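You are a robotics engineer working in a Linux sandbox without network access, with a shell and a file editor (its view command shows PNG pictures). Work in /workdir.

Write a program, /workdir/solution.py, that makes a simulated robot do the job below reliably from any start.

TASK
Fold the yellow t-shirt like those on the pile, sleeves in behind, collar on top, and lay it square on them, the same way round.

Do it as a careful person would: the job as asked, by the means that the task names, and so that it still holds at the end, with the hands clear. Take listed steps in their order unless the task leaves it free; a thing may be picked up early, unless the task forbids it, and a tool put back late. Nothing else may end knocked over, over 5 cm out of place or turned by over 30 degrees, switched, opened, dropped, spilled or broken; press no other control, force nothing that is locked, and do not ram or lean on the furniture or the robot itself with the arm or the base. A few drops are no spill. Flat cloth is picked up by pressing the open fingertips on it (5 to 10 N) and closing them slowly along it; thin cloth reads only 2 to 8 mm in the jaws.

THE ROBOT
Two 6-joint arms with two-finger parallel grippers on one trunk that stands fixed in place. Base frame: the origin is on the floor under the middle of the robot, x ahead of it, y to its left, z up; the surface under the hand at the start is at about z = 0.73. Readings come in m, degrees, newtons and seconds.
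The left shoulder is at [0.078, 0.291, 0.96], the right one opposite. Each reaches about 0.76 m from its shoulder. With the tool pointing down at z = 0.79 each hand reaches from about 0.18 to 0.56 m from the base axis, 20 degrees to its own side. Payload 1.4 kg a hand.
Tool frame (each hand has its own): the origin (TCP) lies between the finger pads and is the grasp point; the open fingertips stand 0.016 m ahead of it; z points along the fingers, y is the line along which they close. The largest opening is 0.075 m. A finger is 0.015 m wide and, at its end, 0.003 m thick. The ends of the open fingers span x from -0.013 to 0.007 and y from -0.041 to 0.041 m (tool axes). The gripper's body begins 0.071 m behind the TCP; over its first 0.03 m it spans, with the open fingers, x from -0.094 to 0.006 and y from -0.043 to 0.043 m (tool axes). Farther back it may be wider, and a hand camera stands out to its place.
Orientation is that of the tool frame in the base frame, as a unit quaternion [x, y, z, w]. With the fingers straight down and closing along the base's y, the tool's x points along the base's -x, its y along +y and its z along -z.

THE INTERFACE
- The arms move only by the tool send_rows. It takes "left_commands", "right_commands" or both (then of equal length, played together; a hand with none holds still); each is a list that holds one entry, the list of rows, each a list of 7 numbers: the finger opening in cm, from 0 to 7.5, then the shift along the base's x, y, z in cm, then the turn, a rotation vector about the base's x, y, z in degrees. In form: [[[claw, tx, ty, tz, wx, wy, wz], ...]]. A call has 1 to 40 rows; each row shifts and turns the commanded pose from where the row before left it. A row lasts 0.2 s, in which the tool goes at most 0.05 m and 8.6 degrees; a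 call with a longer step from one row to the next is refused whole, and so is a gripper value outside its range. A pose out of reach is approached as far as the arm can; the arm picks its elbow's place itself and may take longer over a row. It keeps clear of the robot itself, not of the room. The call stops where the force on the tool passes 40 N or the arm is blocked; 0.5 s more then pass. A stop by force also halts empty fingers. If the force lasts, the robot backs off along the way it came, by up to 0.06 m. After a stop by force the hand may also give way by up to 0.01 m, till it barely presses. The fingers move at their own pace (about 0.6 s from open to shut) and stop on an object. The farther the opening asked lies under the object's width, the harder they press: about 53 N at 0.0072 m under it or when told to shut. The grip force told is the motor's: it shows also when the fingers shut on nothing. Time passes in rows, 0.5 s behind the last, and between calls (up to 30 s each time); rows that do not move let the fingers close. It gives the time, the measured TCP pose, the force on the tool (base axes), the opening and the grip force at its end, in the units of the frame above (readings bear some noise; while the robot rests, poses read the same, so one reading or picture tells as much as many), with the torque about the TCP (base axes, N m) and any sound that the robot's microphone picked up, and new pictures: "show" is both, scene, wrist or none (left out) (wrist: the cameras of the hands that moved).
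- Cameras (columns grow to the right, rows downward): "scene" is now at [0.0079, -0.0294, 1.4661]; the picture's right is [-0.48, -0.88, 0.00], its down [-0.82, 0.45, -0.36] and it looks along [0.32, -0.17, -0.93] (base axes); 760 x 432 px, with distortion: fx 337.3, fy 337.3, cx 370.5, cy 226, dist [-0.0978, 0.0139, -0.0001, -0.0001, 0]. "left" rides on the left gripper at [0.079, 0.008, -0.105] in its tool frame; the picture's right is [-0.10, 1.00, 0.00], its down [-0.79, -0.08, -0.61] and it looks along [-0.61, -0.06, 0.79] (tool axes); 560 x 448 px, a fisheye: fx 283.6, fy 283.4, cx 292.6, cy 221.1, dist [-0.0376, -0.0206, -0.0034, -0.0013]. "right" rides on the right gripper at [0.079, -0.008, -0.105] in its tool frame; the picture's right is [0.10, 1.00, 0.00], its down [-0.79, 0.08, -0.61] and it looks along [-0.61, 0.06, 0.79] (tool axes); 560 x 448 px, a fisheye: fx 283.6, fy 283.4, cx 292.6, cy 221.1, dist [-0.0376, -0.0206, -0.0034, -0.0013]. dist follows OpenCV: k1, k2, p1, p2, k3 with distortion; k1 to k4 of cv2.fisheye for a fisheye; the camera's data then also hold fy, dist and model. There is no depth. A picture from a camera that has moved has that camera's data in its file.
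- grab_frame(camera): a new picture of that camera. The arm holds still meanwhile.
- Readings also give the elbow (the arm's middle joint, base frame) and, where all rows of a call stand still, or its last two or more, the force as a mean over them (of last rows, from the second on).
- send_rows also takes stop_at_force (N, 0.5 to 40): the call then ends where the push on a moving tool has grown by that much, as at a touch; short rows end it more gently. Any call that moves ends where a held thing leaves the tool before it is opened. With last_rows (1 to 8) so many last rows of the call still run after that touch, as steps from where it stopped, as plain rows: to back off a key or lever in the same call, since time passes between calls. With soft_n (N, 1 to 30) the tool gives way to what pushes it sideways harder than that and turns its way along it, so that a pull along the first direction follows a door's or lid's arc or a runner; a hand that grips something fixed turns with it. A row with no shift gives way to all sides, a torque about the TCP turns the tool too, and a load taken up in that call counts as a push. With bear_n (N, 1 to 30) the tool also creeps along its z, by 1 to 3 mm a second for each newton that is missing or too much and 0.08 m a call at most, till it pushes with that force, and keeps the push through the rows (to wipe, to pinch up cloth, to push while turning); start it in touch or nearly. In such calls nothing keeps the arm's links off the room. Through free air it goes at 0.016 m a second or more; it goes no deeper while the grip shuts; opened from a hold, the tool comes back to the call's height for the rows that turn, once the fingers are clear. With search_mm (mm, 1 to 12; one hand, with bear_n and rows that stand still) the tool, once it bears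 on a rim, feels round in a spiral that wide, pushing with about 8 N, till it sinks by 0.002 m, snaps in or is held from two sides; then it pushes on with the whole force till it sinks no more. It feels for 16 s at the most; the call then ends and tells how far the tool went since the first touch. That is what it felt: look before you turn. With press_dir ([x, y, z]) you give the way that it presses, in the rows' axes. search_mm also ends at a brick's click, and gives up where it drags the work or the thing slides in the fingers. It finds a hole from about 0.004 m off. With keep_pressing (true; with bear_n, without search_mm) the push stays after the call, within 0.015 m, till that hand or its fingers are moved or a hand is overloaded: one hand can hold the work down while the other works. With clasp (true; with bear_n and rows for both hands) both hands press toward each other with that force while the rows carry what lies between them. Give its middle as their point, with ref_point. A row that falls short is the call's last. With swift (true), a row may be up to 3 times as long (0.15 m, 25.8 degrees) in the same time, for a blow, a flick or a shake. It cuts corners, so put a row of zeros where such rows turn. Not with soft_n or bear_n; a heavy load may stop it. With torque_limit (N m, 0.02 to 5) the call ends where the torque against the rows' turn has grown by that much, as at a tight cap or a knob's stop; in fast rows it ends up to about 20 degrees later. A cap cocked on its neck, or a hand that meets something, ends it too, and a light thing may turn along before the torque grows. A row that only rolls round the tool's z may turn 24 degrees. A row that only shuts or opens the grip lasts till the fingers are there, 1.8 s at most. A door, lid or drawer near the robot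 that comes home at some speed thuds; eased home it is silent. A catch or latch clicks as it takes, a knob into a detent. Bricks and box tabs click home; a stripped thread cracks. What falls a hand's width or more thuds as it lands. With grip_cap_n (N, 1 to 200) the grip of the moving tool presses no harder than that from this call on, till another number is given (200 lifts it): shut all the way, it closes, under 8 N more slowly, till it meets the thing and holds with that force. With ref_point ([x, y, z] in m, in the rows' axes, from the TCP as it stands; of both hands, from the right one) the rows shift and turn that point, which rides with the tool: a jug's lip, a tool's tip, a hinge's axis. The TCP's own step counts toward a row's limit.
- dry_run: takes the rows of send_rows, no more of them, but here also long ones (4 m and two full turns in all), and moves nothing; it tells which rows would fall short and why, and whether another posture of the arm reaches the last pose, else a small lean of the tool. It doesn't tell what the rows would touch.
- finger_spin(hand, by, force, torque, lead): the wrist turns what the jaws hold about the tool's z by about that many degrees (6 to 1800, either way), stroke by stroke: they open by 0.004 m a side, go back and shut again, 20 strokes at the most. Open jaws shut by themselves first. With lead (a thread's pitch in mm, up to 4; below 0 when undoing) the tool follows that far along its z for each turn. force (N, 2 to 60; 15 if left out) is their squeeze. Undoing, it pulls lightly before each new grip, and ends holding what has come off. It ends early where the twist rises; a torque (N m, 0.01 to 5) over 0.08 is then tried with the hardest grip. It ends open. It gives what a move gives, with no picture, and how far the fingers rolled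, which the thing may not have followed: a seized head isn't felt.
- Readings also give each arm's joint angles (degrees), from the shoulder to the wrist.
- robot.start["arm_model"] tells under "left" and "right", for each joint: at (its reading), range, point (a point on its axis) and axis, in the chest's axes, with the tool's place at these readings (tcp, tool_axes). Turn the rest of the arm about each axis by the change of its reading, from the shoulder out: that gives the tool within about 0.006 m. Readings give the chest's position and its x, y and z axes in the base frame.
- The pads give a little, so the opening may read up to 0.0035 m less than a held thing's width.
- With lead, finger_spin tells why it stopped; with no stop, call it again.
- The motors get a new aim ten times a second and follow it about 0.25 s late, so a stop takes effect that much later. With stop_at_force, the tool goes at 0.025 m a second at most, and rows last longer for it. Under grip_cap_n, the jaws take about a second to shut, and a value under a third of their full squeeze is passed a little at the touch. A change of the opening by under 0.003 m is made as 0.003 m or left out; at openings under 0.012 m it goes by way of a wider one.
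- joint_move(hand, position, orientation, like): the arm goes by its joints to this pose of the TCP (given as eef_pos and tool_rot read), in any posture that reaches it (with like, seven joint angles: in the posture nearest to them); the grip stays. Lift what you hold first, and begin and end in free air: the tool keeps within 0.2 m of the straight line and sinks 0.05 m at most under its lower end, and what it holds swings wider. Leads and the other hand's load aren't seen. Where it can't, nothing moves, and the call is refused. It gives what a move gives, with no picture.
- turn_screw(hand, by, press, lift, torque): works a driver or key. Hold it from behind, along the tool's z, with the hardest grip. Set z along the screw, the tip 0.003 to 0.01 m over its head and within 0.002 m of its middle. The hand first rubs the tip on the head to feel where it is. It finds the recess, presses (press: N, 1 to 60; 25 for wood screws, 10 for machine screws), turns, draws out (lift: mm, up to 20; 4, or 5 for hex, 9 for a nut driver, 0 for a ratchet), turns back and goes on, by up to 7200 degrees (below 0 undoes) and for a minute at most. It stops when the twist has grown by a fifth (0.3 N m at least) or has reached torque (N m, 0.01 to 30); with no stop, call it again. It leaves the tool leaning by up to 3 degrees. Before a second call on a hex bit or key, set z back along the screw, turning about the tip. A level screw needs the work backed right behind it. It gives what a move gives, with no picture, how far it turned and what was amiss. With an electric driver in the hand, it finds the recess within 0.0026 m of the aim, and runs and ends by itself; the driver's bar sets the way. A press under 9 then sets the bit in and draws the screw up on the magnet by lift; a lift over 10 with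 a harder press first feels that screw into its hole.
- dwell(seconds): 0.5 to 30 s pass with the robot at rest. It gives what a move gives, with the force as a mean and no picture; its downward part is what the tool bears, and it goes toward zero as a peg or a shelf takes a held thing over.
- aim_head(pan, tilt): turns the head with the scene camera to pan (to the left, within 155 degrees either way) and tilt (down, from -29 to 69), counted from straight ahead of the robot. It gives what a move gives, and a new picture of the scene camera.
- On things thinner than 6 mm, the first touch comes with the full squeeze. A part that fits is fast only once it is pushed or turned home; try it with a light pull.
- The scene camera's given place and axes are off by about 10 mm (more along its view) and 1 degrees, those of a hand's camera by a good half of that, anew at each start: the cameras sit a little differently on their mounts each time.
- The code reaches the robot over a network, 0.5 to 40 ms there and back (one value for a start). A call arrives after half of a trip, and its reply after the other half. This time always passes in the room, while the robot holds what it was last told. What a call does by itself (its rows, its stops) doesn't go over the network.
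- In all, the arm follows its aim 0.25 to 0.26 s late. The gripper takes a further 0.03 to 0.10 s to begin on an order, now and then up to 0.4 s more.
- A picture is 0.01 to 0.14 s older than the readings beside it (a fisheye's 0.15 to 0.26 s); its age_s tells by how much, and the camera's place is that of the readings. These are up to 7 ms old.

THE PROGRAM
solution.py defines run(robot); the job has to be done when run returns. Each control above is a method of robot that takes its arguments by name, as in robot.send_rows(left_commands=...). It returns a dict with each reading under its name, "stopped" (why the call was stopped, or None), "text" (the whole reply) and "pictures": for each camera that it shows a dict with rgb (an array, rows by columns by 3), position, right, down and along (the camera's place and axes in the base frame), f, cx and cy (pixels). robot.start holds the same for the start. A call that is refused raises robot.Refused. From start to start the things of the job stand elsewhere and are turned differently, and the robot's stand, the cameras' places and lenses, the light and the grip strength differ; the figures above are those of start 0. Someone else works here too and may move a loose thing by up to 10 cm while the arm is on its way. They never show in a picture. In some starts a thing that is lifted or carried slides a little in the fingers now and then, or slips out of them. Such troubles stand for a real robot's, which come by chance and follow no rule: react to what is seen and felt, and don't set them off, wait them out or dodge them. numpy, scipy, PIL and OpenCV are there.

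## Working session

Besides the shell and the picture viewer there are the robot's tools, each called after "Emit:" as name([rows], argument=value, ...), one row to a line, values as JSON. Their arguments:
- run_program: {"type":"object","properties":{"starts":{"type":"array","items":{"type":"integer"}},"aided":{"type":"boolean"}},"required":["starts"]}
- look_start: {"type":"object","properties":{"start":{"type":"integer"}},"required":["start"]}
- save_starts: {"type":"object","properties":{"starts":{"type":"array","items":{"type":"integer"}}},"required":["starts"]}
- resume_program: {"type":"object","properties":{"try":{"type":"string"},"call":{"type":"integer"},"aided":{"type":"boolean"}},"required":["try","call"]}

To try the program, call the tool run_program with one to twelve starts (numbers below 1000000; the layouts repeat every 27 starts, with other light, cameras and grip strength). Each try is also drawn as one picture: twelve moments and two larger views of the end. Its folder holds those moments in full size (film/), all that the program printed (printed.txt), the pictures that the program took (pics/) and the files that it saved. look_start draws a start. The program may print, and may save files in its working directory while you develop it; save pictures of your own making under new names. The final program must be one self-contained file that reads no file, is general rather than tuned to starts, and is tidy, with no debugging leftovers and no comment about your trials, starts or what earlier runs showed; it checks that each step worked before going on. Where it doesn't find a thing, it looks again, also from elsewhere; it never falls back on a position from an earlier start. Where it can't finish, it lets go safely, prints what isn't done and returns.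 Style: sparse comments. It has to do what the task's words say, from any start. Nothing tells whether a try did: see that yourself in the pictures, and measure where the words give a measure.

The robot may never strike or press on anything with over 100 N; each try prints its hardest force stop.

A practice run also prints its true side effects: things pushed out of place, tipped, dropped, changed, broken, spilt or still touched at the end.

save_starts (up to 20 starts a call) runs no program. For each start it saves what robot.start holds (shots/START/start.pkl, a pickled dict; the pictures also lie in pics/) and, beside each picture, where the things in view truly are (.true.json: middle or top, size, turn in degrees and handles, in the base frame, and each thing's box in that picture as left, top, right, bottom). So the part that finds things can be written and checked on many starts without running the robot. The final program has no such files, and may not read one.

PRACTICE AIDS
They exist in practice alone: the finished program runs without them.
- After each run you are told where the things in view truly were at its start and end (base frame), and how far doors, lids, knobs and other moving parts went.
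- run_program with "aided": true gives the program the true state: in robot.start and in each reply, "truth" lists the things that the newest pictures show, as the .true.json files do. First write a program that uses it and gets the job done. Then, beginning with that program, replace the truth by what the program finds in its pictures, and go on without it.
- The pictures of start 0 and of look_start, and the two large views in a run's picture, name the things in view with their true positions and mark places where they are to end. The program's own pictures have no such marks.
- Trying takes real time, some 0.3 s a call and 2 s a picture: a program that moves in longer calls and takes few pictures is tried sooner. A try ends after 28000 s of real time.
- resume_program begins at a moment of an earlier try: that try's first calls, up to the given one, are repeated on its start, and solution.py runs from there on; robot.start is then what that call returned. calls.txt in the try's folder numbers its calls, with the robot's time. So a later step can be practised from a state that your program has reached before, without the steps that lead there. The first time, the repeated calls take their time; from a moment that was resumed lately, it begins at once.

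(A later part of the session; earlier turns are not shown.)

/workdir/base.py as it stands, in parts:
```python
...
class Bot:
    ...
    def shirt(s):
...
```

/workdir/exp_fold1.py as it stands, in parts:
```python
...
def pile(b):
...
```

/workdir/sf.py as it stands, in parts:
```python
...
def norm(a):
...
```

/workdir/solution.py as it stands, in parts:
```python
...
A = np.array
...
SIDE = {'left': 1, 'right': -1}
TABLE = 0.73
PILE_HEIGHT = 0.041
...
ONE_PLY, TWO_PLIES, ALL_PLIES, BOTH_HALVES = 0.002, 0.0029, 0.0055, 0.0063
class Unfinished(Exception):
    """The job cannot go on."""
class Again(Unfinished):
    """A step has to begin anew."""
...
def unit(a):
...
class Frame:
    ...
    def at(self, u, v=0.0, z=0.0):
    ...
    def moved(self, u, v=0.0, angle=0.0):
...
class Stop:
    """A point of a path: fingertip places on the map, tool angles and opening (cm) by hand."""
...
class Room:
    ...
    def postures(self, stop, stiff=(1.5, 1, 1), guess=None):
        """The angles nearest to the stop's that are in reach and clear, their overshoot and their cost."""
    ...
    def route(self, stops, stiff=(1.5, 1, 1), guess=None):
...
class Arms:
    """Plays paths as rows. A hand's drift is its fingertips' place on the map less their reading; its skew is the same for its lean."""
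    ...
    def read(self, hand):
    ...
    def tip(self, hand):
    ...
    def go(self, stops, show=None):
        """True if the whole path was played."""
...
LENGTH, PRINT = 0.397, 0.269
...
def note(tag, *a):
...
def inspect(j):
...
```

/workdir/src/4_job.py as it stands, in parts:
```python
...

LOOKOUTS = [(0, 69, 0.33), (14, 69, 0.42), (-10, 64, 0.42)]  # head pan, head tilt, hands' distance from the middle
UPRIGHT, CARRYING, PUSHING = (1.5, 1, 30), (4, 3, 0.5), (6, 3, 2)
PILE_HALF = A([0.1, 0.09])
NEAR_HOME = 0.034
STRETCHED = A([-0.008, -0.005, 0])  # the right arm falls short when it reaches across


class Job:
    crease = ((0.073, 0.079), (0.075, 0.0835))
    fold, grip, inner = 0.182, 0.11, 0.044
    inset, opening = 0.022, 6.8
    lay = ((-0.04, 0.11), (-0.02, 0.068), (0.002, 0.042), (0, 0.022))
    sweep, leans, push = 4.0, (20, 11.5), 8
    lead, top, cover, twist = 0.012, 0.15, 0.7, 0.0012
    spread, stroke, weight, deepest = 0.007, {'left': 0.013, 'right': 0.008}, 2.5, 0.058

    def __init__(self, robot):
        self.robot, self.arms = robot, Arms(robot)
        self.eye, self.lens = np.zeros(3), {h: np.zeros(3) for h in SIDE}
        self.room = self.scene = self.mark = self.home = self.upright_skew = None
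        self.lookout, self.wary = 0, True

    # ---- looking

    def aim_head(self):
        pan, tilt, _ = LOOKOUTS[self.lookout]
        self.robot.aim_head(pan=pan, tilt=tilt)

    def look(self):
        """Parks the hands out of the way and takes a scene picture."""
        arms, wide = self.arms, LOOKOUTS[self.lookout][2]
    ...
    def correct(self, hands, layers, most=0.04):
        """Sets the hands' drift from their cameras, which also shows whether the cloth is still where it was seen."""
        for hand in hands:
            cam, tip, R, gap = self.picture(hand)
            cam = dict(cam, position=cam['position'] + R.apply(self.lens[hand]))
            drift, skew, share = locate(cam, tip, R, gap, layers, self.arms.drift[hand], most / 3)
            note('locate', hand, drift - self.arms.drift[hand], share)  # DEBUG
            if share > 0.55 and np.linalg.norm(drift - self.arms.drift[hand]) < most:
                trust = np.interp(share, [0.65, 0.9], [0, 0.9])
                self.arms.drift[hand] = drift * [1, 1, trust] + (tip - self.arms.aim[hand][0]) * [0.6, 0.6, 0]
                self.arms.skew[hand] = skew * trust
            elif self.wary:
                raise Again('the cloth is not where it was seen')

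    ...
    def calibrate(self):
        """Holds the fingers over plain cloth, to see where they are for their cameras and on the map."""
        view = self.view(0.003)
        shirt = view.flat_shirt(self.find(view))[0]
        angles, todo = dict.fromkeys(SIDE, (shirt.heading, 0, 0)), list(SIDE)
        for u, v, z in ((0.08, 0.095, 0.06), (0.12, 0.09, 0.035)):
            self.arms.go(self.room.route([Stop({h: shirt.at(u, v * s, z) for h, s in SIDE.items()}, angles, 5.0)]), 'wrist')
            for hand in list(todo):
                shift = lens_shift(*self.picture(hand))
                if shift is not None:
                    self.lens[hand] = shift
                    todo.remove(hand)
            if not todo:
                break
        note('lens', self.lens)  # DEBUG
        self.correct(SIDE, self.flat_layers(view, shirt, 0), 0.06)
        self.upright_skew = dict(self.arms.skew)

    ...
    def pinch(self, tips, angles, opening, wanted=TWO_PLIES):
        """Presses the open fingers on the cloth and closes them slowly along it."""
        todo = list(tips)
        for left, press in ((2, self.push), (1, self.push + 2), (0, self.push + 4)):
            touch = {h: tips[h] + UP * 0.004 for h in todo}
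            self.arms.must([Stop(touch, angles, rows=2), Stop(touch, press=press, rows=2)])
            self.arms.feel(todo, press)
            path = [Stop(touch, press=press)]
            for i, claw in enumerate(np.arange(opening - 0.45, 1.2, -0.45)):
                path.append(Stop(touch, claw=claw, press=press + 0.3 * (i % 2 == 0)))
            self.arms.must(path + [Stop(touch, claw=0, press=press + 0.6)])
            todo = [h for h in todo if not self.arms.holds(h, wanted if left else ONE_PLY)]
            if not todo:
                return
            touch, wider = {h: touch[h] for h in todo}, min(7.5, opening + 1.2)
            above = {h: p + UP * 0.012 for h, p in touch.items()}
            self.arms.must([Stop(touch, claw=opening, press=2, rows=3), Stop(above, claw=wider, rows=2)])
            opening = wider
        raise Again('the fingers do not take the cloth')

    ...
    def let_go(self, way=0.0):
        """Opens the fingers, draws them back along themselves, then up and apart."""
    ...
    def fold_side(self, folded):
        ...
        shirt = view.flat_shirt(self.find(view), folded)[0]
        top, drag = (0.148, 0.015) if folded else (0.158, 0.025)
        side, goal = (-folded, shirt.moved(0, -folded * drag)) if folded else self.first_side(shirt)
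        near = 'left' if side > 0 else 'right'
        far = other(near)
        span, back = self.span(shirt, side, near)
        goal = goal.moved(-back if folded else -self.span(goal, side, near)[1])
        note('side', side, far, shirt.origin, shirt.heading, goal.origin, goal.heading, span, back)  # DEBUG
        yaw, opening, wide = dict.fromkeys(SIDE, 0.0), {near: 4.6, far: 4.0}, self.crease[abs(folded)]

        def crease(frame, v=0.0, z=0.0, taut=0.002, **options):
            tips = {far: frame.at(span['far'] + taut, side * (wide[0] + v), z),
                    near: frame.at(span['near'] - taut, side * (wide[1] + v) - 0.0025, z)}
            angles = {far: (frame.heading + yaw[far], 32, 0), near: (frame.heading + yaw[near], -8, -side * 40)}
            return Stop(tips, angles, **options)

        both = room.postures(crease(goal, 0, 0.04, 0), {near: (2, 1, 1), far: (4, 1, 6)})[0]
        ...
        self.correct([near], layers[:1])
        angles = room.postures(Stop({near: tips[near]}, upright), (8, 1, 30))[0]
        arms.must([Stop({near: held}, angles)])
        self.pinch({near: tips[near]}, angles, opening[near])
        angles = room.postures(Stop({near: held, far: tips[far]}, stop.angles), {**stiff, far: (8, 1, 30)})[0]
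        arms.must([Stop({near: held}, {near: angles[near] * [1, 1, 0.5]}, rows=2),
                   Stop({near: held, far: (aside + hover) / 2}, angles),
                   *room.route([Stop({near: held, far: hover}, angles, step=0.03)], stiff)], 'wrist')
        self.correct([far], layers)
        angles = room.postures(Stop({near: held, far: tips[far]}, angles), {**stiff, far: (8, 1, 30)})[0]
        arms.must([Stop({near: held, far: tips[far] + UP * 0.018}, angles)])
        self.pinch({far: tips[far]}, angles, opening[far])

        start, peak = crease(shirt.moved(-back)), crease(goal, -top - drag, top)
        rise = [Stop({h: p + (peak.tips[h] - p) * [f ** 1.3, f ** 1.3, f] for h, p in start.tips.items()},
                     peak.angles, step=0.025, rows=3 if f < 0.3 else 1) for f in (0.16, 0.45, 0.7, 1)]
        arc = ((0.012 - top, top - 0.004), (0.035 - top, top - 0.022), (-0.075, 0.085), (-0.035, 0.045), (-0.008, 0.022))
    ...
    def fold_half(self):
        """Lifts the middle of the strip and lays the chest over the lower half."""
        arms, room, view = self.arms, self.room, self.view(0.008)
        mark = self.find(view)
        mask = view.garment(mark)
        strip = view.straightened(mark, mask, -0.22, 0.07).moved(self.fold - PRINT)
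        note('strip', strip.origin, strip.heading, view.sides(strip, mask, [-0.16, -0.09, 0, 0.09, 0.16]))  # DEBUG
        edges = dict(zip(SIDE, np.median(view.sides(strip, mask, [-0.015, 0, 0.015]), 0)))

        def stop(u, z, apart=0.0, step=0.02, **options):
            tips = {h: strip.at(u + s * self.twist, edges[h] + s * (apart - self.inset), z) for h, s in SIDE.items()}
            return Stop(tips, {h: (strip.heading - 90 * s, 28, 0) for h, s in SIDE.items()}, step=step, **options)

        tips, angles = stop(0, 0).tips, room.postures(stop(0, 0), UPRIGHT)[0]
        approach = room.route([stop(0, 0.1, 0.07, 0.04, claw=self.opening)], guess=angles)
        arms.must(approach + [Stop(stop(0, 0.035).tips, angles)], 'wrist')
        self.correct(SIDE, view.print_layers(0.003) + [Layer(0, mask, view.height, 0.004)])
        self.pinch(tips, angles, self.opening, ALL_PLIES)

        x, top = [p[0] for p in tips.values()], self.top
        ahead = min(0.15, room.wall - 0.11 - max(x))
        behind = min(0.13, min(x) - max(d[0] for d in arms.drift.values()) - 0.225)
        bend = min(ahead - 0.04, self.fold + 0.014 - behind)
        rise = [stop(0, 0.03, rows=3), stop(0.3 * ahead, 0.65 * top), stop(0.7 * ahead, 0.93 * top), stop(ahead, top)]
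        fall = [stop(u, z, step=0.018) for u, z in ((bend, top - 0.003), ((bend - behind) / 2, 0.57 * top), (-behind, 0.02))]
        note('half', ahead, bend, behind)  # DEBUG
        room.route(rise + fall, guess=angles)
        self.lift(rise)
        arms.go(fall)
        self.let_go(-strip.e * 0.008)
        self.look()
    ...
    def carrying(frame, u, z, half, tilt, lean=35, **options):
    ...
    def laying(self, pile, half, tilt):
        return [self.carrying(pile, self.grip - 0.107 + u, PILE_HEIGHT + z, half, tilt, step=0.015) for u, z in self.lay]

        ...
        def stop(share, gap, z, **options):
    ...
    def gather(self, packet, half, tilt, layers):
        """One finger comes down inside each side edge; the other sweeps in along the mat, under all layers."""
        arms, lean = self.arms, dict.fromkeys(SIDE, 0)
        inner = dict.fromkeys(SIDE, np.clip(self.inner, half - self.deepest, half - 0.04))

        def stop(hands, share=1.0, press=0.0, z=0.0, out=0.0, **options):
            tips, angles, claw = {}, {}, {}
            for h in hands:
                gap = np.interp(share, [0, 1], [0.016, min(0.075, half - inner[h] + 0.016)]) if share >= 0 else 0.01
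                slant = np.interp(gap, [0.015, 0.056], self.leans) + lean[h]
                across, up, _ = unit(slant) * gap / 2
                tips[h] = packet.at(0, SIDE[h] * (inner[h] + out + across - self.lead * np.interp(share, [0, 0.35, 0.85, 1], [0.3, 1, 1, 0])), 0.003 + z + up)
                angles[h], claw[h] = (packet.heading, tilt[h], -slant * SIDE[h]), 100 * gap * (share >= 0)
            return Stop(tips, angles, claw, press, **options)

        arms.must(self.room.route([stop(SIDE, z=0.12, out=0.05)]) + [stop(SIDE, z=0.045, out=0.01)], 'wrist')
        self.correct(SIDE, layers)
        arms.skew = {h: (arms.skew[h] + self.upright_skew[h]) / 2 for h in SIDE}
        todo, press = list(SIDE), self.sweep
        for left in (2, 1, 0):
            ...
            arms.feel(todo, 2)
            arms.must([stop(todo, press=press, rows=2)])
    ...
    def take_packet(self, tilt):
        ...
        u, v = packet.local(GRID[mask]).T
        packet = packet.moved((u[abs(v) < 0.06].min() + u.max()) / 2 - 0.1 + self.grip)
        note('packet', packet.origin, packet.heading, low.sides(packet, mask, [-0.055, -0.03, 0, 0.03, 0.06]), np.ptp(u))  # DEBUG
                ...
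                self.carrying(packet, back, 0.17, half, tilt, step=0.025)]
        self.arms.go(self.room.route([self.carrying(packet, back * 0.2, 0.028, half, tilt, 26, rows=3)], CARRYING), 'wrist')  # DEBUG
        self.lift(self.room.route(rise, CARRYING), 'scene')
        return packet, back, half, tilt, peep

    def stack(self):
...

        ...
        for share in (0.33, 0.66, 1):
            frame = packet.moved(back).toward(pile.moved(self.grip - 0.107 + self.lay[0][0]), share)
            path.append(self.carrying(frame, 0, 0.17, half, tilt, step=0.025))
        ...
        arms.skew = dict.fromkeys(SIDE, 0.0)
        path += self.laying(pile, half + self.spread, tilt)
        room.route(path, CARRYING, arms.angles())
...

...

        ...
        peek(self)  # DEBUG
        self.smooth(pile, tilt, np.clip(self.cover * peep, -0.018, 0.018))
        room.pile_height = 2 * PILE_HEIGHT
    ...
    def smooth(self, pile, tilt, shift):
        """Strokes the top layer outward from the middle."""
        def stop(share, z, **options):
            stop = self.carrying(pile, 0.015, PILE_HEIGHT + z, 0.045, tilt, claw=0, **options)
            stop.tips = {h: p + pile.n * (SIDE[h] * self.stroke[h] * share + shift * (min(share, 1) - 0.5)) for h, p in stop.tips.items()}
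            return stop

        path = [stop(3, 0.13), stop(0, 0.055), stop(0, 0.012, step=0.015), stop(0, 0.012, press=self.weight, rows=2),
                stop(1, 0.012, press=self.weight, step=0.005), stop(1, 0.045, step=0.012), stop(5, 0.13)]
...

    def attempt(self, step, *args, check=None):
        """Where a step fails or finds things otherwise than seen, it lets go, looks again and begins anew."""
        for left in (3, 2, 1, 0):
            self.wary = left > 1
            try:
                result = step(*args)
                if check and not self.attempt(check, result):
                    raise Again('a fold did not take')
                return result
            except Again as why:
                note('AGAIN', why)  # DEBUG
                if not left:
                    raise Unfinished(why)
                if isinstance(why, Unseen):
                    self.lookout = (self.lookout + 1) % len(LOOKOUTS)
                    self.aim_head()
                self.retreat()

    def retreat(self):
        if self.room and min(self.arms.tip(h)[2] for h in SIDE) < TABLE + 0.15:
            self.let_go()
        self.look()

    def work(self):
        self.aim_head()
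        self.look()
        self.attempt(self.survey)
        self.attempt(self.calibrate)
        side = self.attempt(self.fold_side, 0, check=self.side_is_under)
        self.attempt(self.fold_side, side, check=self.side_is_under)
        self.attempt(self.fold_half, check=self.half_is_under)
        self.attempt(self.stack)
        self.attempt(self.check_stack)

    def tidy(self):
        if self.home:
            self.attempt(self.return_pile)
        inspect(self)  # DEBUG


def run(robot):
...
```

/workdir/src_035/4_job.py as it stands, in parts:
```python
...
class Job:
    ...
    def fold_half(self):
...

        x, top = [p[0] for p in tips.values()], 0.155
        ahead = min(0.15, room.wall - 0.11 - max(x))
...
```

```bash
cd /workdir && cp -r src src_046 && python3 - <<'E'
p='src/4_job.py'; t=open(p).read()
def rep(a,b,n=1):
    global t
    assert t.count(a)==n,(a,t.count(a)); t=t.replace(a,b)
head=t[t.index("LOOKOUTS = "):t.index("    # ---- looking")]
rep(head,'''LOOKOUTS = [(0, 69, 0.33), (14, 69, 0.42), (-10, 64, 0.42)]  # head pan, head tilt, hands' distance from the middle
UPRIGHT, CARRYING, PUSHING = (1.5, 1, 30), (4, 3, 0.5), (6, 3, 2)  # how firmly yaw, tilt and lean are kept
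PINCH_FORCE, SWEEP_FORCE, STROKE_FORCE = 8, 4, 2.5
CREASES = ((0.0705, 0.079), (0.0745, 0.0835))  # first and second side: from the middle, at the shoulder and at the hem
HALF_FOLD = 0.182  # from the hem
CARRY_GRIP = 0.11  # from the half fold
LAYING = ((-0.037, 0.11), (-0.017, 0.068), (0.005, 0.042), (0.003, 0.022))  # along and above the pile
STROKE = {'left': 0.013, 'right': 0.008}
PILE_HALF = A([0.1, 0.09])
NEAR_HOME = 0.034
STRETCHED = A([-0.008, -0.005, 0])  # the right arm falls short when it reaches across


class Job:
    def __init__(self, robot):
        self.robot, self.arms = robot, Arms(robot)
        self.eye, self.lens = np.zeros(3), {h: np.zeros(3) for h in SIDE}
        self.room = self.scene = self.mark = self.home = self.upright_skew = None
        self.lookout = self.failures = 0
        self.todo = ['folding one side under', 'folding the other side under', 'folding the lower half under',
                     'laying the shirt square on the pile']

''')
rep('''            if share > 0.55 and np.linalg.norm(drift - self.arms.drift[hand]) < most:
''','''            if share > 0.55 and np.linalg.norm(drift - self.arms.drift[hand]) < (0.085 if self.failures else most):
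''')
rep("            elif self.wary:\n","            elif self.failures < 2:\n")
rep('''        for u, v, z in ((0.08, 0.095, 0.06), (0.12, 0.09, 0.035)):
            self.arms.go(self.room.route([Stop({h: shirt.at(u, v * s, z) for h, s in SIDE.items()}, angles, 5.0)]), 'wrist')
''','''        for v, z, claw in ((0.095, 0.06, 5.0), (0.085, 0.04, 4.0)):
            over = Stop({h: shirt.at(0.075, v * s, z) for h, s in SIDE.items()}, angles, claw)
            self.arms.go(self.room.route([over]), 'wrist')
''')
rep('''        for left, press in ((2, self.push), (1, self.push + 2), (0, self.push + 4)):
''','''        for left, press in ((2, PINCH_FORCE), (1, PINCH_FORCE + 2), (0, PINCH_FORCE + 4)):
''')
rep("self.crease[abs(folded)]","CREASES[abs(folded)]")
rep("side * (wide[0] + v), z),","side * (wide[0] + v) - 0.0025, z),")
rep("self.correct([far], layers)","self.correct([far], layers, 0.06)")
rep("moved(self.fold - PRINT)","moved(HALF_FOLD - PRINT)")
rep("strip.at(u + s * self.twist, edges[h] + s * (apart - self.inset), z)","strip.at(u + s * 0.0012, edges[h] + s * (apart - 0.022), z)")
rep("tips, angles = stop(0, 0).tips, room.postures(stop(0, 0), UPRIGHT)[0]","tips, angles, opening = stop(0, 0).tips, room.postures(stop(0, 0), UPRIGHT)[0], 6.8")
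rep("claw=self.opening","claw=opening")
rep("self.pinch(tips, angles, self.opening, ALL_PLIES)","self.pinch(tips, angles, opening, ALL_PLIES)")
rep("[p[0] for p in tips.values()], self.top","[p[0] for p in tips.values()], 0.15")
rep("self.fold + 0.014","HALF_FOLD + 0.014")
rep("self.carrying(pile, self.grip - 0.107 + u, PILE_HEIGHT + z, half, tilt, step=0.015) for u, z in self.lay]","self.carrying(pile, u, PILE_HEIGHT + z, half, tilt, step=0.015) for u, z in LAYING]")
rep("np.clip(self.inner, half - self.deepest, half - 0.04)","np.clip(0.044, half - 0.058, half - 0.04)")
rep('''                slant = np.interp(gap, [0.015, 0.056], self.leans) + lean[h]
                across, up, _ = unit(slant) * gap / 2
                tips[h] = packet.at(0, SIDE[h] * (inner[h] + out + across - self.lead * np.interp(share, [0, 0.35, 0.85, 1], [0.3, 1, 1, 0])), 0.003 + z + up)
''','''                slant = np.interp(gap, [0.015, 0.056], [20, 11.5]) + lean[h]
                across, up, _ = unit(slant) * gap / 2
                lead = np.interp(share, [0, 0.35, 0.85, 1], [0.0036, 0.012, 0.012, 0])
                tips[h] = packet.at(0, SIDE[h] * (inner[h] + out + across - lead), 0.003 + z + up)
''')
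rep("list(SIDE), self.sweep","list(SIDE), SWEEP_FORCE")
rep("- 0.1 + self.grip)","- 0.1 + CARRY_GRIP)")
rep("pile.moved(self.grip - 0.107 + self.lay[0][0])","pile.moved(LAYING[0][0])")
rep("half + self.spread","half + 0.007")
rep("np.clip(self.cover * peep, -0.018, 0.018)","np.clip(0.7 * peep, -0.018, 0.018)")
rep('''            stop = self.carrying(pile, 0.015, PILE_HEIGHT + z, 0.045, tilt, claw=0, **options)
            stop.tips = {h: p + pile.n * (SIDE[h] * self.stroke[h] * share + shift * (min(share, 1) - 0.5)) for h, p in stop.tips.items()}
            return stop
''','''            frame = pile.moved(0.015, shift * (min(share, 1) - 0.5))
            point = self.carrying(frame, 0, PILE_HEIGHT + z, 0.045, tilt, claw=0, **options)
            point.tips = {h: p + pile.n * SIDE[h] * STROKE[h] * share for h, p in point.tips.items()}
            return point
''')
rep("press=self.weight","press=STROKE_FORCE",2)
rep('''        """Strokes the top layer outward from the middle."""''','''        """Strokes the top layer outward from the middle, and by this shift over a hem that peeps out."""''')
rep('''        self.arms.go(self.room.route([self.carrying(packet, back * 0.2, 0.028, half, tilt, 26, rows=3)], CARRYING), 'wrist')  # DEBUG
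''','')
tail=t[t.index("    def attempt(self"):]
rep(tail,'''    def attempt(self, step, *args, check=None):
        """Where a step fails or finds things otherwise than seen, it lets go, looks again and begins anew."""
        for failures in range(4):
            self.failures = failures
            try:
                result = step(*args)
                if check and not self.attempt(check, result):
                    raise Again('a fold did not take')
                return result
            except Again as why:
                note('AGAIN', why)  # DEBUG
                if failures == 3:
                    raise Unfinished(why)
                if isinstance(why, Unseen):
                    self.lookout = (self.lookout + 1) % len(LOOKOUTS)
                    self.aim_head()
                self.retreat()

    def retreat(self):
        if self.room and min(self.arms.tip(h)[2] for h in SIDE) < TABLE + 0.15:
            self.let_go()
        self.look()

    def work(self):
        self.aim_head()
        self.look()
        self.attempt(self.survey)
        self.attempt(self.calibrate)
        side = 0
        for _ in range(2):
            side = self.attempt(self.fold_side, side, check=self.side_is_under)
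            self.todo.pop(0)
        self.attempt(self.fold_half, check=self.half_is_under)
        self.todo.pop(0)
        self.attempt(self.stack)
        self.attempt(self.check_stack)
        self.todo.pop(0)

    def tidy(self):
        self.todo = ['sliding the pile back to its place']
        if self.home:
            self.attempt(self.return_pile)
        inspect(self)  # DEBUG


def run(robot):
    job = Job(robot)
    for part in (job.work, job.tidy):
        try:
            part()
        except (Unfinished, robot.Refused) as why:
            print(f"Not done: {', '.join(job.todo)} ({why})")
            job.retreat()
''')
open(p,'w').write(t)
E
python3 build.py final; awk 'length>125{print FILENAME": "FNR": "length}' solution.py | wc -l; awk 'length>128{print FNR": "$0}' solution.py; python3 -m pyflakes solution.py 2>&1 | head; python3 b.py; python3 fake.py 14 3 | tail -3; cat fake.py
```

```text
7
177:             stand = np.minimum(outside(x - 0.165, z - 0.865, 0.79 - z), outside(np.hypot(x - 0.06, abs(y) - 0.3) - 0.068, z - 1.02))
207:             fit = least_squares(lambda x: cost(x[None])[0], first + np.tile(k, len(hands)), slope, max_nfev=25, xtol=1e-3, ftol=1e-3)
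221:     """Plays paths as rows. A hand's drift is its fingertips' place on the map less their reading; its skew is the same for its lean."""
457:             x = least_squares(misses, x, loss='soft_l1' if scale > 0.005 else 'cauchy', f_scale=scale, x_scale=[0.01, 0.01, 2, 0.02]).x
832:         stop = Stop({'left': pile.at(0, side * (PILE_HALF[1] + gap), z)}, {'left': (pile.heading + 90 * side, -12, 0)}, **options)
python3.13: No module named pyflakes
  #peep [0.0,0.002] 0.000
  #pile print 0.000 0.000
  #top [-0.044,-0.014] 2.870
import pickle, json, sys, glob, os, time, numpy as np
from scipy.spatial.transform import Rotation as Rot
import solution as S, lib
def cam(n,pat):
    c=lib.load(sorted(glob.glob(f'/workdir/runs/022_start{n}/p*{pat}.png'))[0][:-4])
    for k in ('position','right','down','along'): c[k]=np.array(c[k])
    return c
class Fake:
    fake=1
    class Refused(Exception): pass
    def __init__(s,n):
        s.n=n; s.start=pickle.load(open(f'/workdir/shots/{n}/start.pkl','rb')); s.st=dict(s.start); s.st['text']=''; s.st['stopped']=None; s.k=0
    def aim_head(s,**k): return s.st
    def grab_frame(s,**k): return s.st
    def send_rows(s,**k):
        st=dict(s.st)
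        for h in ('left','right'):
            if h+'_commands' in k:
                p=np.array(st[h+'_eef_pos']);R=Rot.from_quat(st[h+'_tool_rot']); rows=k[h+'_commands'][0]
                assert len(rows)<=40
                for r in rows:
                    assert np.linalg.norm(r[1:4])<=5 and np.linalg.norm(r[4:])<=8.6 and 0<=r[0]<=7.5,r
                    p=p+np.array(r[1:4])/100;R=Rot.from_rotvec(r[4:],degrees=True)*R
                st[h+'_eef_pos']=p.round(5).tolist();st[h+'_tool_rot']=R.as_quat().tolist(); st[h+'_finger_gap']=max(0.006,r[0]/100)
        if k.get('show')=='scene':
            st['pictures']={'scene':cam(s.n,['start_scene','op1_park_scene','op2_park_scene','op3_park_scene'][min(s.k,3)])}; s.k+=1
        st['time']+=0.5+0.2*len(rows); s.st=st; return st
if __name__=='__main__':
    os.chdir('/tmp'); S.Job.correct=lambda *a,**k:None; S.lens_shift=lambda *a:np.zeros(3); S.Job.picture=lambda *a:()
    for n in sys.argv[1:]:
        if os.path.exists('log.txt'): os.remove('log.txt')
        t=time.time(); S.run(Fake(int(n))); L=open('log.txt').read().split('\n')
        print(n,'cpu %.1f'%(time.time()-t),L[-2][:40],*[l[:190] for l in L if '#' in l or 'posture' in l][:24],sep='\n')
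```

```bash
cd /workdir && ls && wc -l src/*.py solution.py && cat b.py build.py
```

```text
ab.py
air.py
b.py
b2.py
base.py
bi.py
build.py
dr.py
dry.py
exp.py
exp_010.py
exp_015.py
exp_016.py
exp_017.py
exp_018.py
exp_022.py
exp_fold1.py
fake.py
fit2.py
fit3.py
fit4.py
fitcol.py
fl.py
fl2.py
fw.py
gj.py
gs.py
head.py
hf.py
hg.py
hm.py
hs.py
kin.py
kin_018.py
lf.py
lg.sh
lib.py
ll.py
log.txt
look.py
lz.py
m2.py
m2b.py
m2c.py
mk.py
off.py
old
pics
pk.py
pk2.py
pm.py
pp.py
ps.py
pv.py
reach.py
rep.py
rg.py
rs.py
rs_work.py
rt.py
runs
rz.py
scan.py
see.py
see_022.py
see_new.py
seq.py
seq2.py
setlay.py
setvar.py
sf.py
sh.py
sh2.py
sh3.py
shots
sk.py
sk2.py
sk3.py
sm.py
solution.py
sq.py
src
src_025
src_026
src_027
src_029
src_030
src_031
src_032
src_033
src_034
src_035
src_039
src_042
src_044
src_046
ss.py
start0
state_035_19.json
state_035_4.json
state_042_133.json
t1.py
t10.py
t11.py
t12.py
t13.py
t14.py
t15.py
t16.py
t17.py
t18.py
t19.py
t2.py
t20.py
t3.py
t4.py
t5.py
t6.py
t7.py
t8.py
t9.py
tr.py
v
ww.py
    82 src/1_head.py
   216 src/2_kin.py
   229 src/3_see.py
   589 src/4_job.py
    69 src/5_debug.py
  1186 solution.py
  2371 total
from build import build
build()
import sys,glob,pickle,re,os
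def build(variants=None,extra='',final=False):
    t=''.join(open(f).read() for f in sorted(glob.glob('/workdir/src/[1-4]*.py')))
    if final: t=''.join(l for l in t.splitlines(True) if '# DEBUG' not in l)
    else:
        V={}
        for s,k in (variants or {}).items(): V[round(pickle.load(open(f'/workdir/shots/{s}/start.pkl','rb'))['pictures']['scene']['f'],2)]=k
        assert len(V)==len(variants or {})
        t+=open('/workdir/src/5_debug.py').read()+'VARIANT = %r\n'%V+extra
    open('/workdir/solution.py','w').write(t)
if __name__=='__main__': build(final='final' in sys.argv)
```

```bash
cd /workdir && cat src/1_head.py src/2_kin.py
```

```text
"""Folds the flat t-shirt (sides under, then the lower half under) and lays it on the pile."""
import cv2
import numpy as np
from scipy.ndimage import binary_fill_holes, map_coordinates
from scipy.optimize import least_squares
from scipy.spatial.transform import Rotation as Rot

A = np.array
UP = A([0, 0, 1.0])
SIDE = {'left': 1, 'right': -1}
TABLE = 0.73
PILE_HEIGHT = 0.041
TIP = A([0.004, 0, 0.016])
ONE_PLY, TWO_PLIES, ALL_PLIES, BOTH_HALVES = 0.002, 0.0029, 0.0055, 0.0063


class Unfinished(Exception):
    """The job cannot go on."""


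class Again(Unfinished):
    """A step has to begin anew."""


class Unseen(Again):
    """A thing has to be looked for from elsewhere."""


def unit(a):
    return A([np.cos(np.radians(a)), np.sin(np.radians(a)), 0])


def heading_of(d):
    return np.degrees(np.arctan2(d[1], d[0]))


def dot(a, b):
    return (a * b).sum(-1, keepdims=True)


def other(hand):
    return 'left' if hand == 'right' else 'right'


def turn(angles):
    """(yaw, tilt, lean): tilt points the fingers ahead along yaw, lean to the left of it."""
    a = np.asarray(angles, float)
    return Rot.from_euler('ZXY', a[..., [0, 2, 1]] * [1, 1, -1] + [0, 0, 180], degrees=True)


def angles_of(R):
    e = (R * turn((0, 0, 0)).inv()).as_euler('ZXY', degrees=True)
    return A([e[0], -e[2], e[1]])


class Frame:
    """A place and heading on the table: u runs toward the collar, v to the left of that."""

    def __init__(self, origin, heading):
        self.origin, self.heading = A([*origin[:2], TABLE]), heading
        self.e, self.n = unit(heading), unit(heading + 90)

    def at(self, u, v=0.0, z=0.0):
        return self.origin + self.e * u + self.n * v + UP * z

    def local(self, P):
        return (P[..., :2] - self.origin[:2]) @ A([self.e[:2], self.n[:2]]).T

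    def moved(self, u, v=0.0, angle=0.0):
        return Frame(self.at(u, v), self.heading + angle)

    def swung(self, v, angle):
        """The frame after moving sideways along an arc."""
        return self.moved(0, 0, angle / 2).moved(0, v, angle / 2)

    def toward(self, goal, share):
        return Frame(self.origin + (goal.origin - self.origin) * share, self.heading + (goal.heading - self.heading) * share)

    def distance(self, frame):
        return np.linalg.norm(self.origin - frame.origin)


# ---------------------------------------------------------------- the arms' shape and reach

SHELL = A([[x, y, z, 0.004] for x in (-0.092, 0.004) for y in (-0.052, 0.052) for z in (-0.073, -0.101)]
          + [[0.079 + a, b, -0.105 + c, 0.004] for a in (-0.015, 0.015) for b in (-0.015, 0.015) for c in (-0.015, 0.015)]
          + [[-0.06, 0, -0.045, 0.006], [-0.03, 0, -0.02, 0.006], [-0.044, 0, -0.125, 0.033]])
HAND_BALLS = A([[-0.06, -0.025, -0.09, 0.022], [-0.06, 0.025, -0.09, 0.022], [-0.02, -0.02, -0.084, 0.022],
                [-0.02, 0.02, -0.084, 0.022], [-0.047, 0, -0.135, 0.027], [0.079, 0, -0.11, 0.018],
                [0.04, 0, -0.118, 0.008], [-0.02, 0, -0.035, 0.02], [0, 0, 0, 0.015]])
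WRIST_BALLS = A([[0.005, 0.009, 0.031], [0.07, 0.021, 0.032], [0.074, -0.009, 0.03], [0.012, 0.078, 0.037],
                 [0.009, 0.056, 0.045]])
FORE_BALLS = A([[0.008, 0, 0.044], [0.049, 0, 0.03], [0.09, 0.02, 0.033], [0.13, 0.035, 0.038], [0.17, 0.04, 0.04],
                [0.21, 0.04, 0.04], [0.252, 0, 0.05]])
RADII = np.r_[HAND_BALLS[:, 3], WRIST_BALLS[:, 2], FORE_BALLS[:, 2], 0.07, 0.05, 0.045, 0.045]
UPPER, FORE, WRIST = 0.264, 0.2521, 0.0739
STIFFNESS = A([80, 85, 100, 18, 20, 30])


def chain(hand, tip, M):
    """Joint places, joint axes and joint overshoots of an arm, for tool axes M (n, 3, 3)."""
    base = A([0.06, 0.3 * SIDE[hand], 0.96])
    wrist = tip - M @ (TIP + [0.044, 0, 0.1675])
    er = (wrist - base) * [1, 1, 0]
    er /= np.sqrt(dot(er, er))
    z = M[..., 2]
    pitch = np.arctan2(dot(z, er), z[:, 2:]) % (2 * np.pi)
    fore = wrist - WRIST * (np.sin(pitch) * er + np.cos(pitch) * UP)
    r, h = dot(fore - base, er) - 0.02, fore[:, 2:] - base[2]
    span = np.hypot(r, h)
    bend = np.arccos(np.clip((span ** 2 - UPPER ** 2 - FORE ** 2) / (2 * UPPER * FORE), -1, 1))
    q2 = np.arctan2(r, h) - np.arctan2(FORE * np.sin(bend), UPPER + FORE * np.cos(bend))
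    q4 = np.degrees(pitch - q2 - bend) - 13.74
    out = np.sin(pitch) * UP - np.cos(pitch) * er
    q6 = np.degrees(np.arctan2(dot(M[..., 1], out), -dot(M[..., 0], out)))
    shoulder = base + 0.02 * er
    elbow = shoulder + UPPER * (np.sin(q2) * er + np.cos(q2) * UP)
    across = np.cross(UP, er)
    places = np.stack([base + 0 * er, shoulder, elbow, fore, wrist, wrist], 1)
    axes = np.stack([UP + 0 * er, across, across, across, out, z], 1)
    return places, axes, np.hstack([span - 0.497, 0.15 - span, 0.002 * (abs(q4) - 82), 0.002 * (abs(q6) - 112)])


def pressing(hand, tip, R, force):
    """The pose to ask of the soft joints so that the tip stays in its pose and presses down with this force."""
    if not force:
        return tip, R
    places, axes, _ = chain(hand, tip, R.as_matrix()[None])
    bends = -force * np.cross(axes[0], tip - places[0])[:, 2] / STIFFNESS
    for place, axis, bend in list(zip(places[0], axes[0], bends))[::-1]:
        spin = Rot.from_rotvec(axis * bend)
        tip, R = place + spin.apply(tip - place), spin * R
    return tip, R


def arm_balls(hand, tip, M):
    places, axes, joints = chain(hand, tip, M)
    shoulder, elbow, fore, wrist = (places[:, i, None] for i in range(1, 5))
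    along = (elbow - fore) / FORE
    balls = [tip + (HAND_BALLS[:, :3] - TIP) @ M.transpose(0, 2, 1),
             wrist + WRIST_BALLS[:, :1] * axes[:, 4, None] + WRIST_BALLS[:, 1:2] * (fore - wrist) / WRIST,
             fore + FORE_BALLS[:, :1] * along + FORE_BALLS[:, 1:2] * np.cross(axes[:, 2, None], along),
             shoulder + (elbow - shoulder) * A([[0], [0.25], [0.5], [0.75]])]
    return np.hstack(balls), joints


def outside(*gaps):
    g = np.stack(gaps)
    return np.sqrt((np.maximum(g, 0) ** 2).sum(0)) + np.minimum(g.max(0), 0)


class Stop:
    """A point of a path: fingertip places on the map, tool angles and opening (cm) by hand."""

    def __init__(self, tips, angles=None, claw=None, press=0.0, step=0.04, rows=1):
        self.tips, self.angles, self.press, self.step, self.rows = tips, angles or {}, press, step, rows
        self.claw = claw if isinstance(claw, dict) else {} if claw is None else dict.fromkeys(tips, claw)


class Room:
    """What the arms have to keep clear of: table, walls, sill, stand, pile and each other."""

    def __init__(self, drift, wall, pile):
        self.drift, self.wall, self.pile, self.pile_height = drift, wall, pile, PILE_HEIGHT
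        self.side = max(0.58, pile.origin[1] + 0.25)

    def strain(self, tips, angles):
        """Overshoots (m) of reach and clearance for angles (n, hands, 3)."""
        over, arms = [], []
        for i, (hand, tip) in enumerate(tips.items()):
            M = turn(angles[:, i]).as_matrix()
            tip = tip - self.drift[hand]
            balls, joints = arm_balls(hand, tip, M)
            arms.append(balls)
            P = np.hstack([tip + (SHELL[:, :3] - TIP) @ M.transpose(0, 2, 1), balls[:, 9:15]])
            x, y, z = np.moveaxis(P, -1, 0)
            stand = np.minimum(outside(x - 0.165, z - 0.865, 0.79 - z), outside(np.hypot(x - 0.06, abs(y) - 0.3) - 0.068, z - 1.02))
            P = P + self.drift[hand]
            x, y, z = np.moveaxis(P, -1, 0)
            u, v = np.moveaxis(abs(self.pile.local(P)), -1, 0)
            gaps = [np.where(np.arange(P.shape[1]) < 16, z - TABLE, 1), self.wall - x, self.side - y, stand,
                    outside(self.wall - 0.062 - x, abs(z - 0.915) - 0.02) - 0.014,
                    outside(u - 0.105, v - 0.095, z - TABLE - self.pile_height)]
            over += [joints, 0.012 - (np.stack(gaps, 1) - np.r_[SHELL[:, 3], RADII[9:15] + 0.003]).min(2)]
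        if len(arms) == 2:
            apart = np.linalg.norm(arms[0][:, :, None] - arms[1][:, None], axis=3) - RADII[:, None] - RADII
            over.append(0.036 - apart.min((1, 2))[:, None])
        return np.hstack(over)

    def postures(self, stop, stiff=(1.5, 1, 1), guess=None):
        """The angles nearest to the stop's that are in reach and clear, their overshoot and their cost."""
        hands = list(stop.tips)
        wish = A([stop.angles[h] for h in hands], float).ravel()
        weight = A([stiff[h] if isinstance(stiff, dict) else stiff for h in hands]).ravel()

        def cost(X):
            over = self.strain(stop.tips, X.reshape(len(X), -1, 3))
            return np.hstack([(X - wish) * weight, 8000 * np.maximum(over, 0)])

        def slope(x):
            c = cost(np.vstack([x, x + 0.05 * np.eye(len(x))]))
            return (c[1:] - c[0]).T / 0.05

        first = A([{**stop.angles, **(guess or {})}[h] for h in hands], float).ravel()
        best = None
        for k in ([0, 0, 0], [0, 20, 0], [0, -12, 0], [25, 10, 0], [-25, 10, 0]):
            fit = least_squares(lambda x: cost(x[None])[0], first + np.tile(k, len(hands)), slope, max_nfev=25, xtol=1e-3, ftol=1e-3)
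            if best is None or fit.cost < best.cost:
                best = fit
            if best.fun[len(wish):].max() < 12:
                break
        return dict(zip(hands, best.x.reshape(-1, 3))), best.fun[len(wish):].max() / 8000, best.cost

    def route(self, stops, stiff=(1.5, 1, 1), guess=None):
        for stop in stops:
            stop.angles = guess = self.postures(stop, stiff, guess)[0]
        return stops


class Arms:
    """Plays paths as rows. A hand's drift is its fingertips' place on the map less their reading; its skew is the same for its lean."""

    def __init__(self, robot):
        self.robot, self.last = robot, robot.start
        self.aim = {h: self.read(h) for h in SIDE}
        self.asked = dict(self.aim)
        self.claw = {h: min(7.5, 100 * self.gap(h)) for h in SIDE}
        self.drift = {h: np.zeros(3) for h in SIDE}
        self.skew, self.lack = dict.fromkeys(SIDE, 0.0), dict.fromkeys(SIDE, 0.0)

    def read(self, hand):
        R = Rot.from_quat(self.last[hand + '_tool_rot'])
        return A(self.last[hand + '_eef_pos']) + R.apply(TIP), R

    def gap(self, hand):
        return self.last[hand + '_finger_gap']

    def thickness(self, hand):
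        """Cloth reads thinner once the full squeeze has set in."""
        return self.gap(hand) + 0.0008 * (self.last[hand + '_finger_force'] > 25)

    def holds(self, hand, least=ONE_PLY):
        return least < self.thickness(hand) < 0.02

    def tip(self, hand):
        return self.aim[hand][0] + self.drift[hand]

    def angles(self):
        return {h: angles_of(self.aim[h][1]) + [0, 0, self.skew[h]] for h in SIDE}

    def rows(self, stops):
        rows = {h: [] for h in SIDE if any(h in stop.tips for stop in stops)}
        for stop in stops:
            before, claws = dict(self.asked), dict(self.claw)
            for h, tip in stop.tips.items():
                R = turn(np.subtract(stop.angles[h], (0, 0, self.skew[h]))) if h in stop.angles else self.aim[h][1]
                self.aim[h] = tip - self.drift[h], R
                self.lack[h] *= stop.press > 0
                self.asked[h] = pressing(h, *self.aim[h], stop.press + self.lack[h])
            self.claw.update(stop.claw)
            shifts = {h: self.asked[h][0] - before[h][0] for h in rows}
            spins = {h: (self.asked[h][1] * before[h][1].inv()).as_rotvec(degrees=True) for h in rows}
            n = int(np.ceil(max(stop.rows, *(np.linalg.norm(shifts[h]) / stop.step for h in rows),
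                                *(np.linalg.norm(spins[h]) / 8 for h in rows))))
            f = np.arange(n + 1)[:, None] / n
            for h in rows:
                tcp = shifts[h] * f - (Rot.from_rotvec(spins[h] * f, degrees=True) * before[h][1]).apply(TIP)
                claw = np.clip(claws[h] + (self.claw[h] - claws[h]) * f[1:], 0, 7.5)
                rows[h] += np.hstack([claw, 100 * np.diff(tcp, axis=0), np.tile(spins[h] / n, (n, 1))]).tolist()
        return rows

    def go(self, stops, show=None):
        """True if the whole path was played."""
        rows = self.rows(stops)
        count = len(next(iter(rows.values())))
        for i in range(0, count, 40):
            extra = {'show': show} if show and i + 40 >= count else {}
            self.last = self.robot.send_rows(**{h + '_commands': [r[i:i + 40]] for h, r in rows.items()}, **extra)
            if self.last['stopped'] or 'out of reach' in self.last['text']:
                for h in rows:
                    self.aim[h] = self.asked[h] = self.read(h)
                return False
        return True

    def must(self, stops, show=None):
        if not self.go(stops, show):
            if self.last['stopped'] or max(np.linalg.norm(self.tip(h) - p) for h, p in stops[-1].tips.items()) > 0.014:
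                raise Again('an arm is held up on its way')

    def feel(self, hands, force):
        """Takes the table's height from hands that press on it, and the force that they lack."""
        for hand in hands:
            tip, R = self.aim[hand]
            high, give = self.read(hand)[0][2] - tip[2], tip[2] - pressing(hand, tip, R, 1)[0][2]
            self.drift[hand] = self.drift[hand] - UP * high
            self.lack[hand] = np.clip(force - self.last[hand + '_wrist_force'][2] + high / give, -1.5, 3)
```

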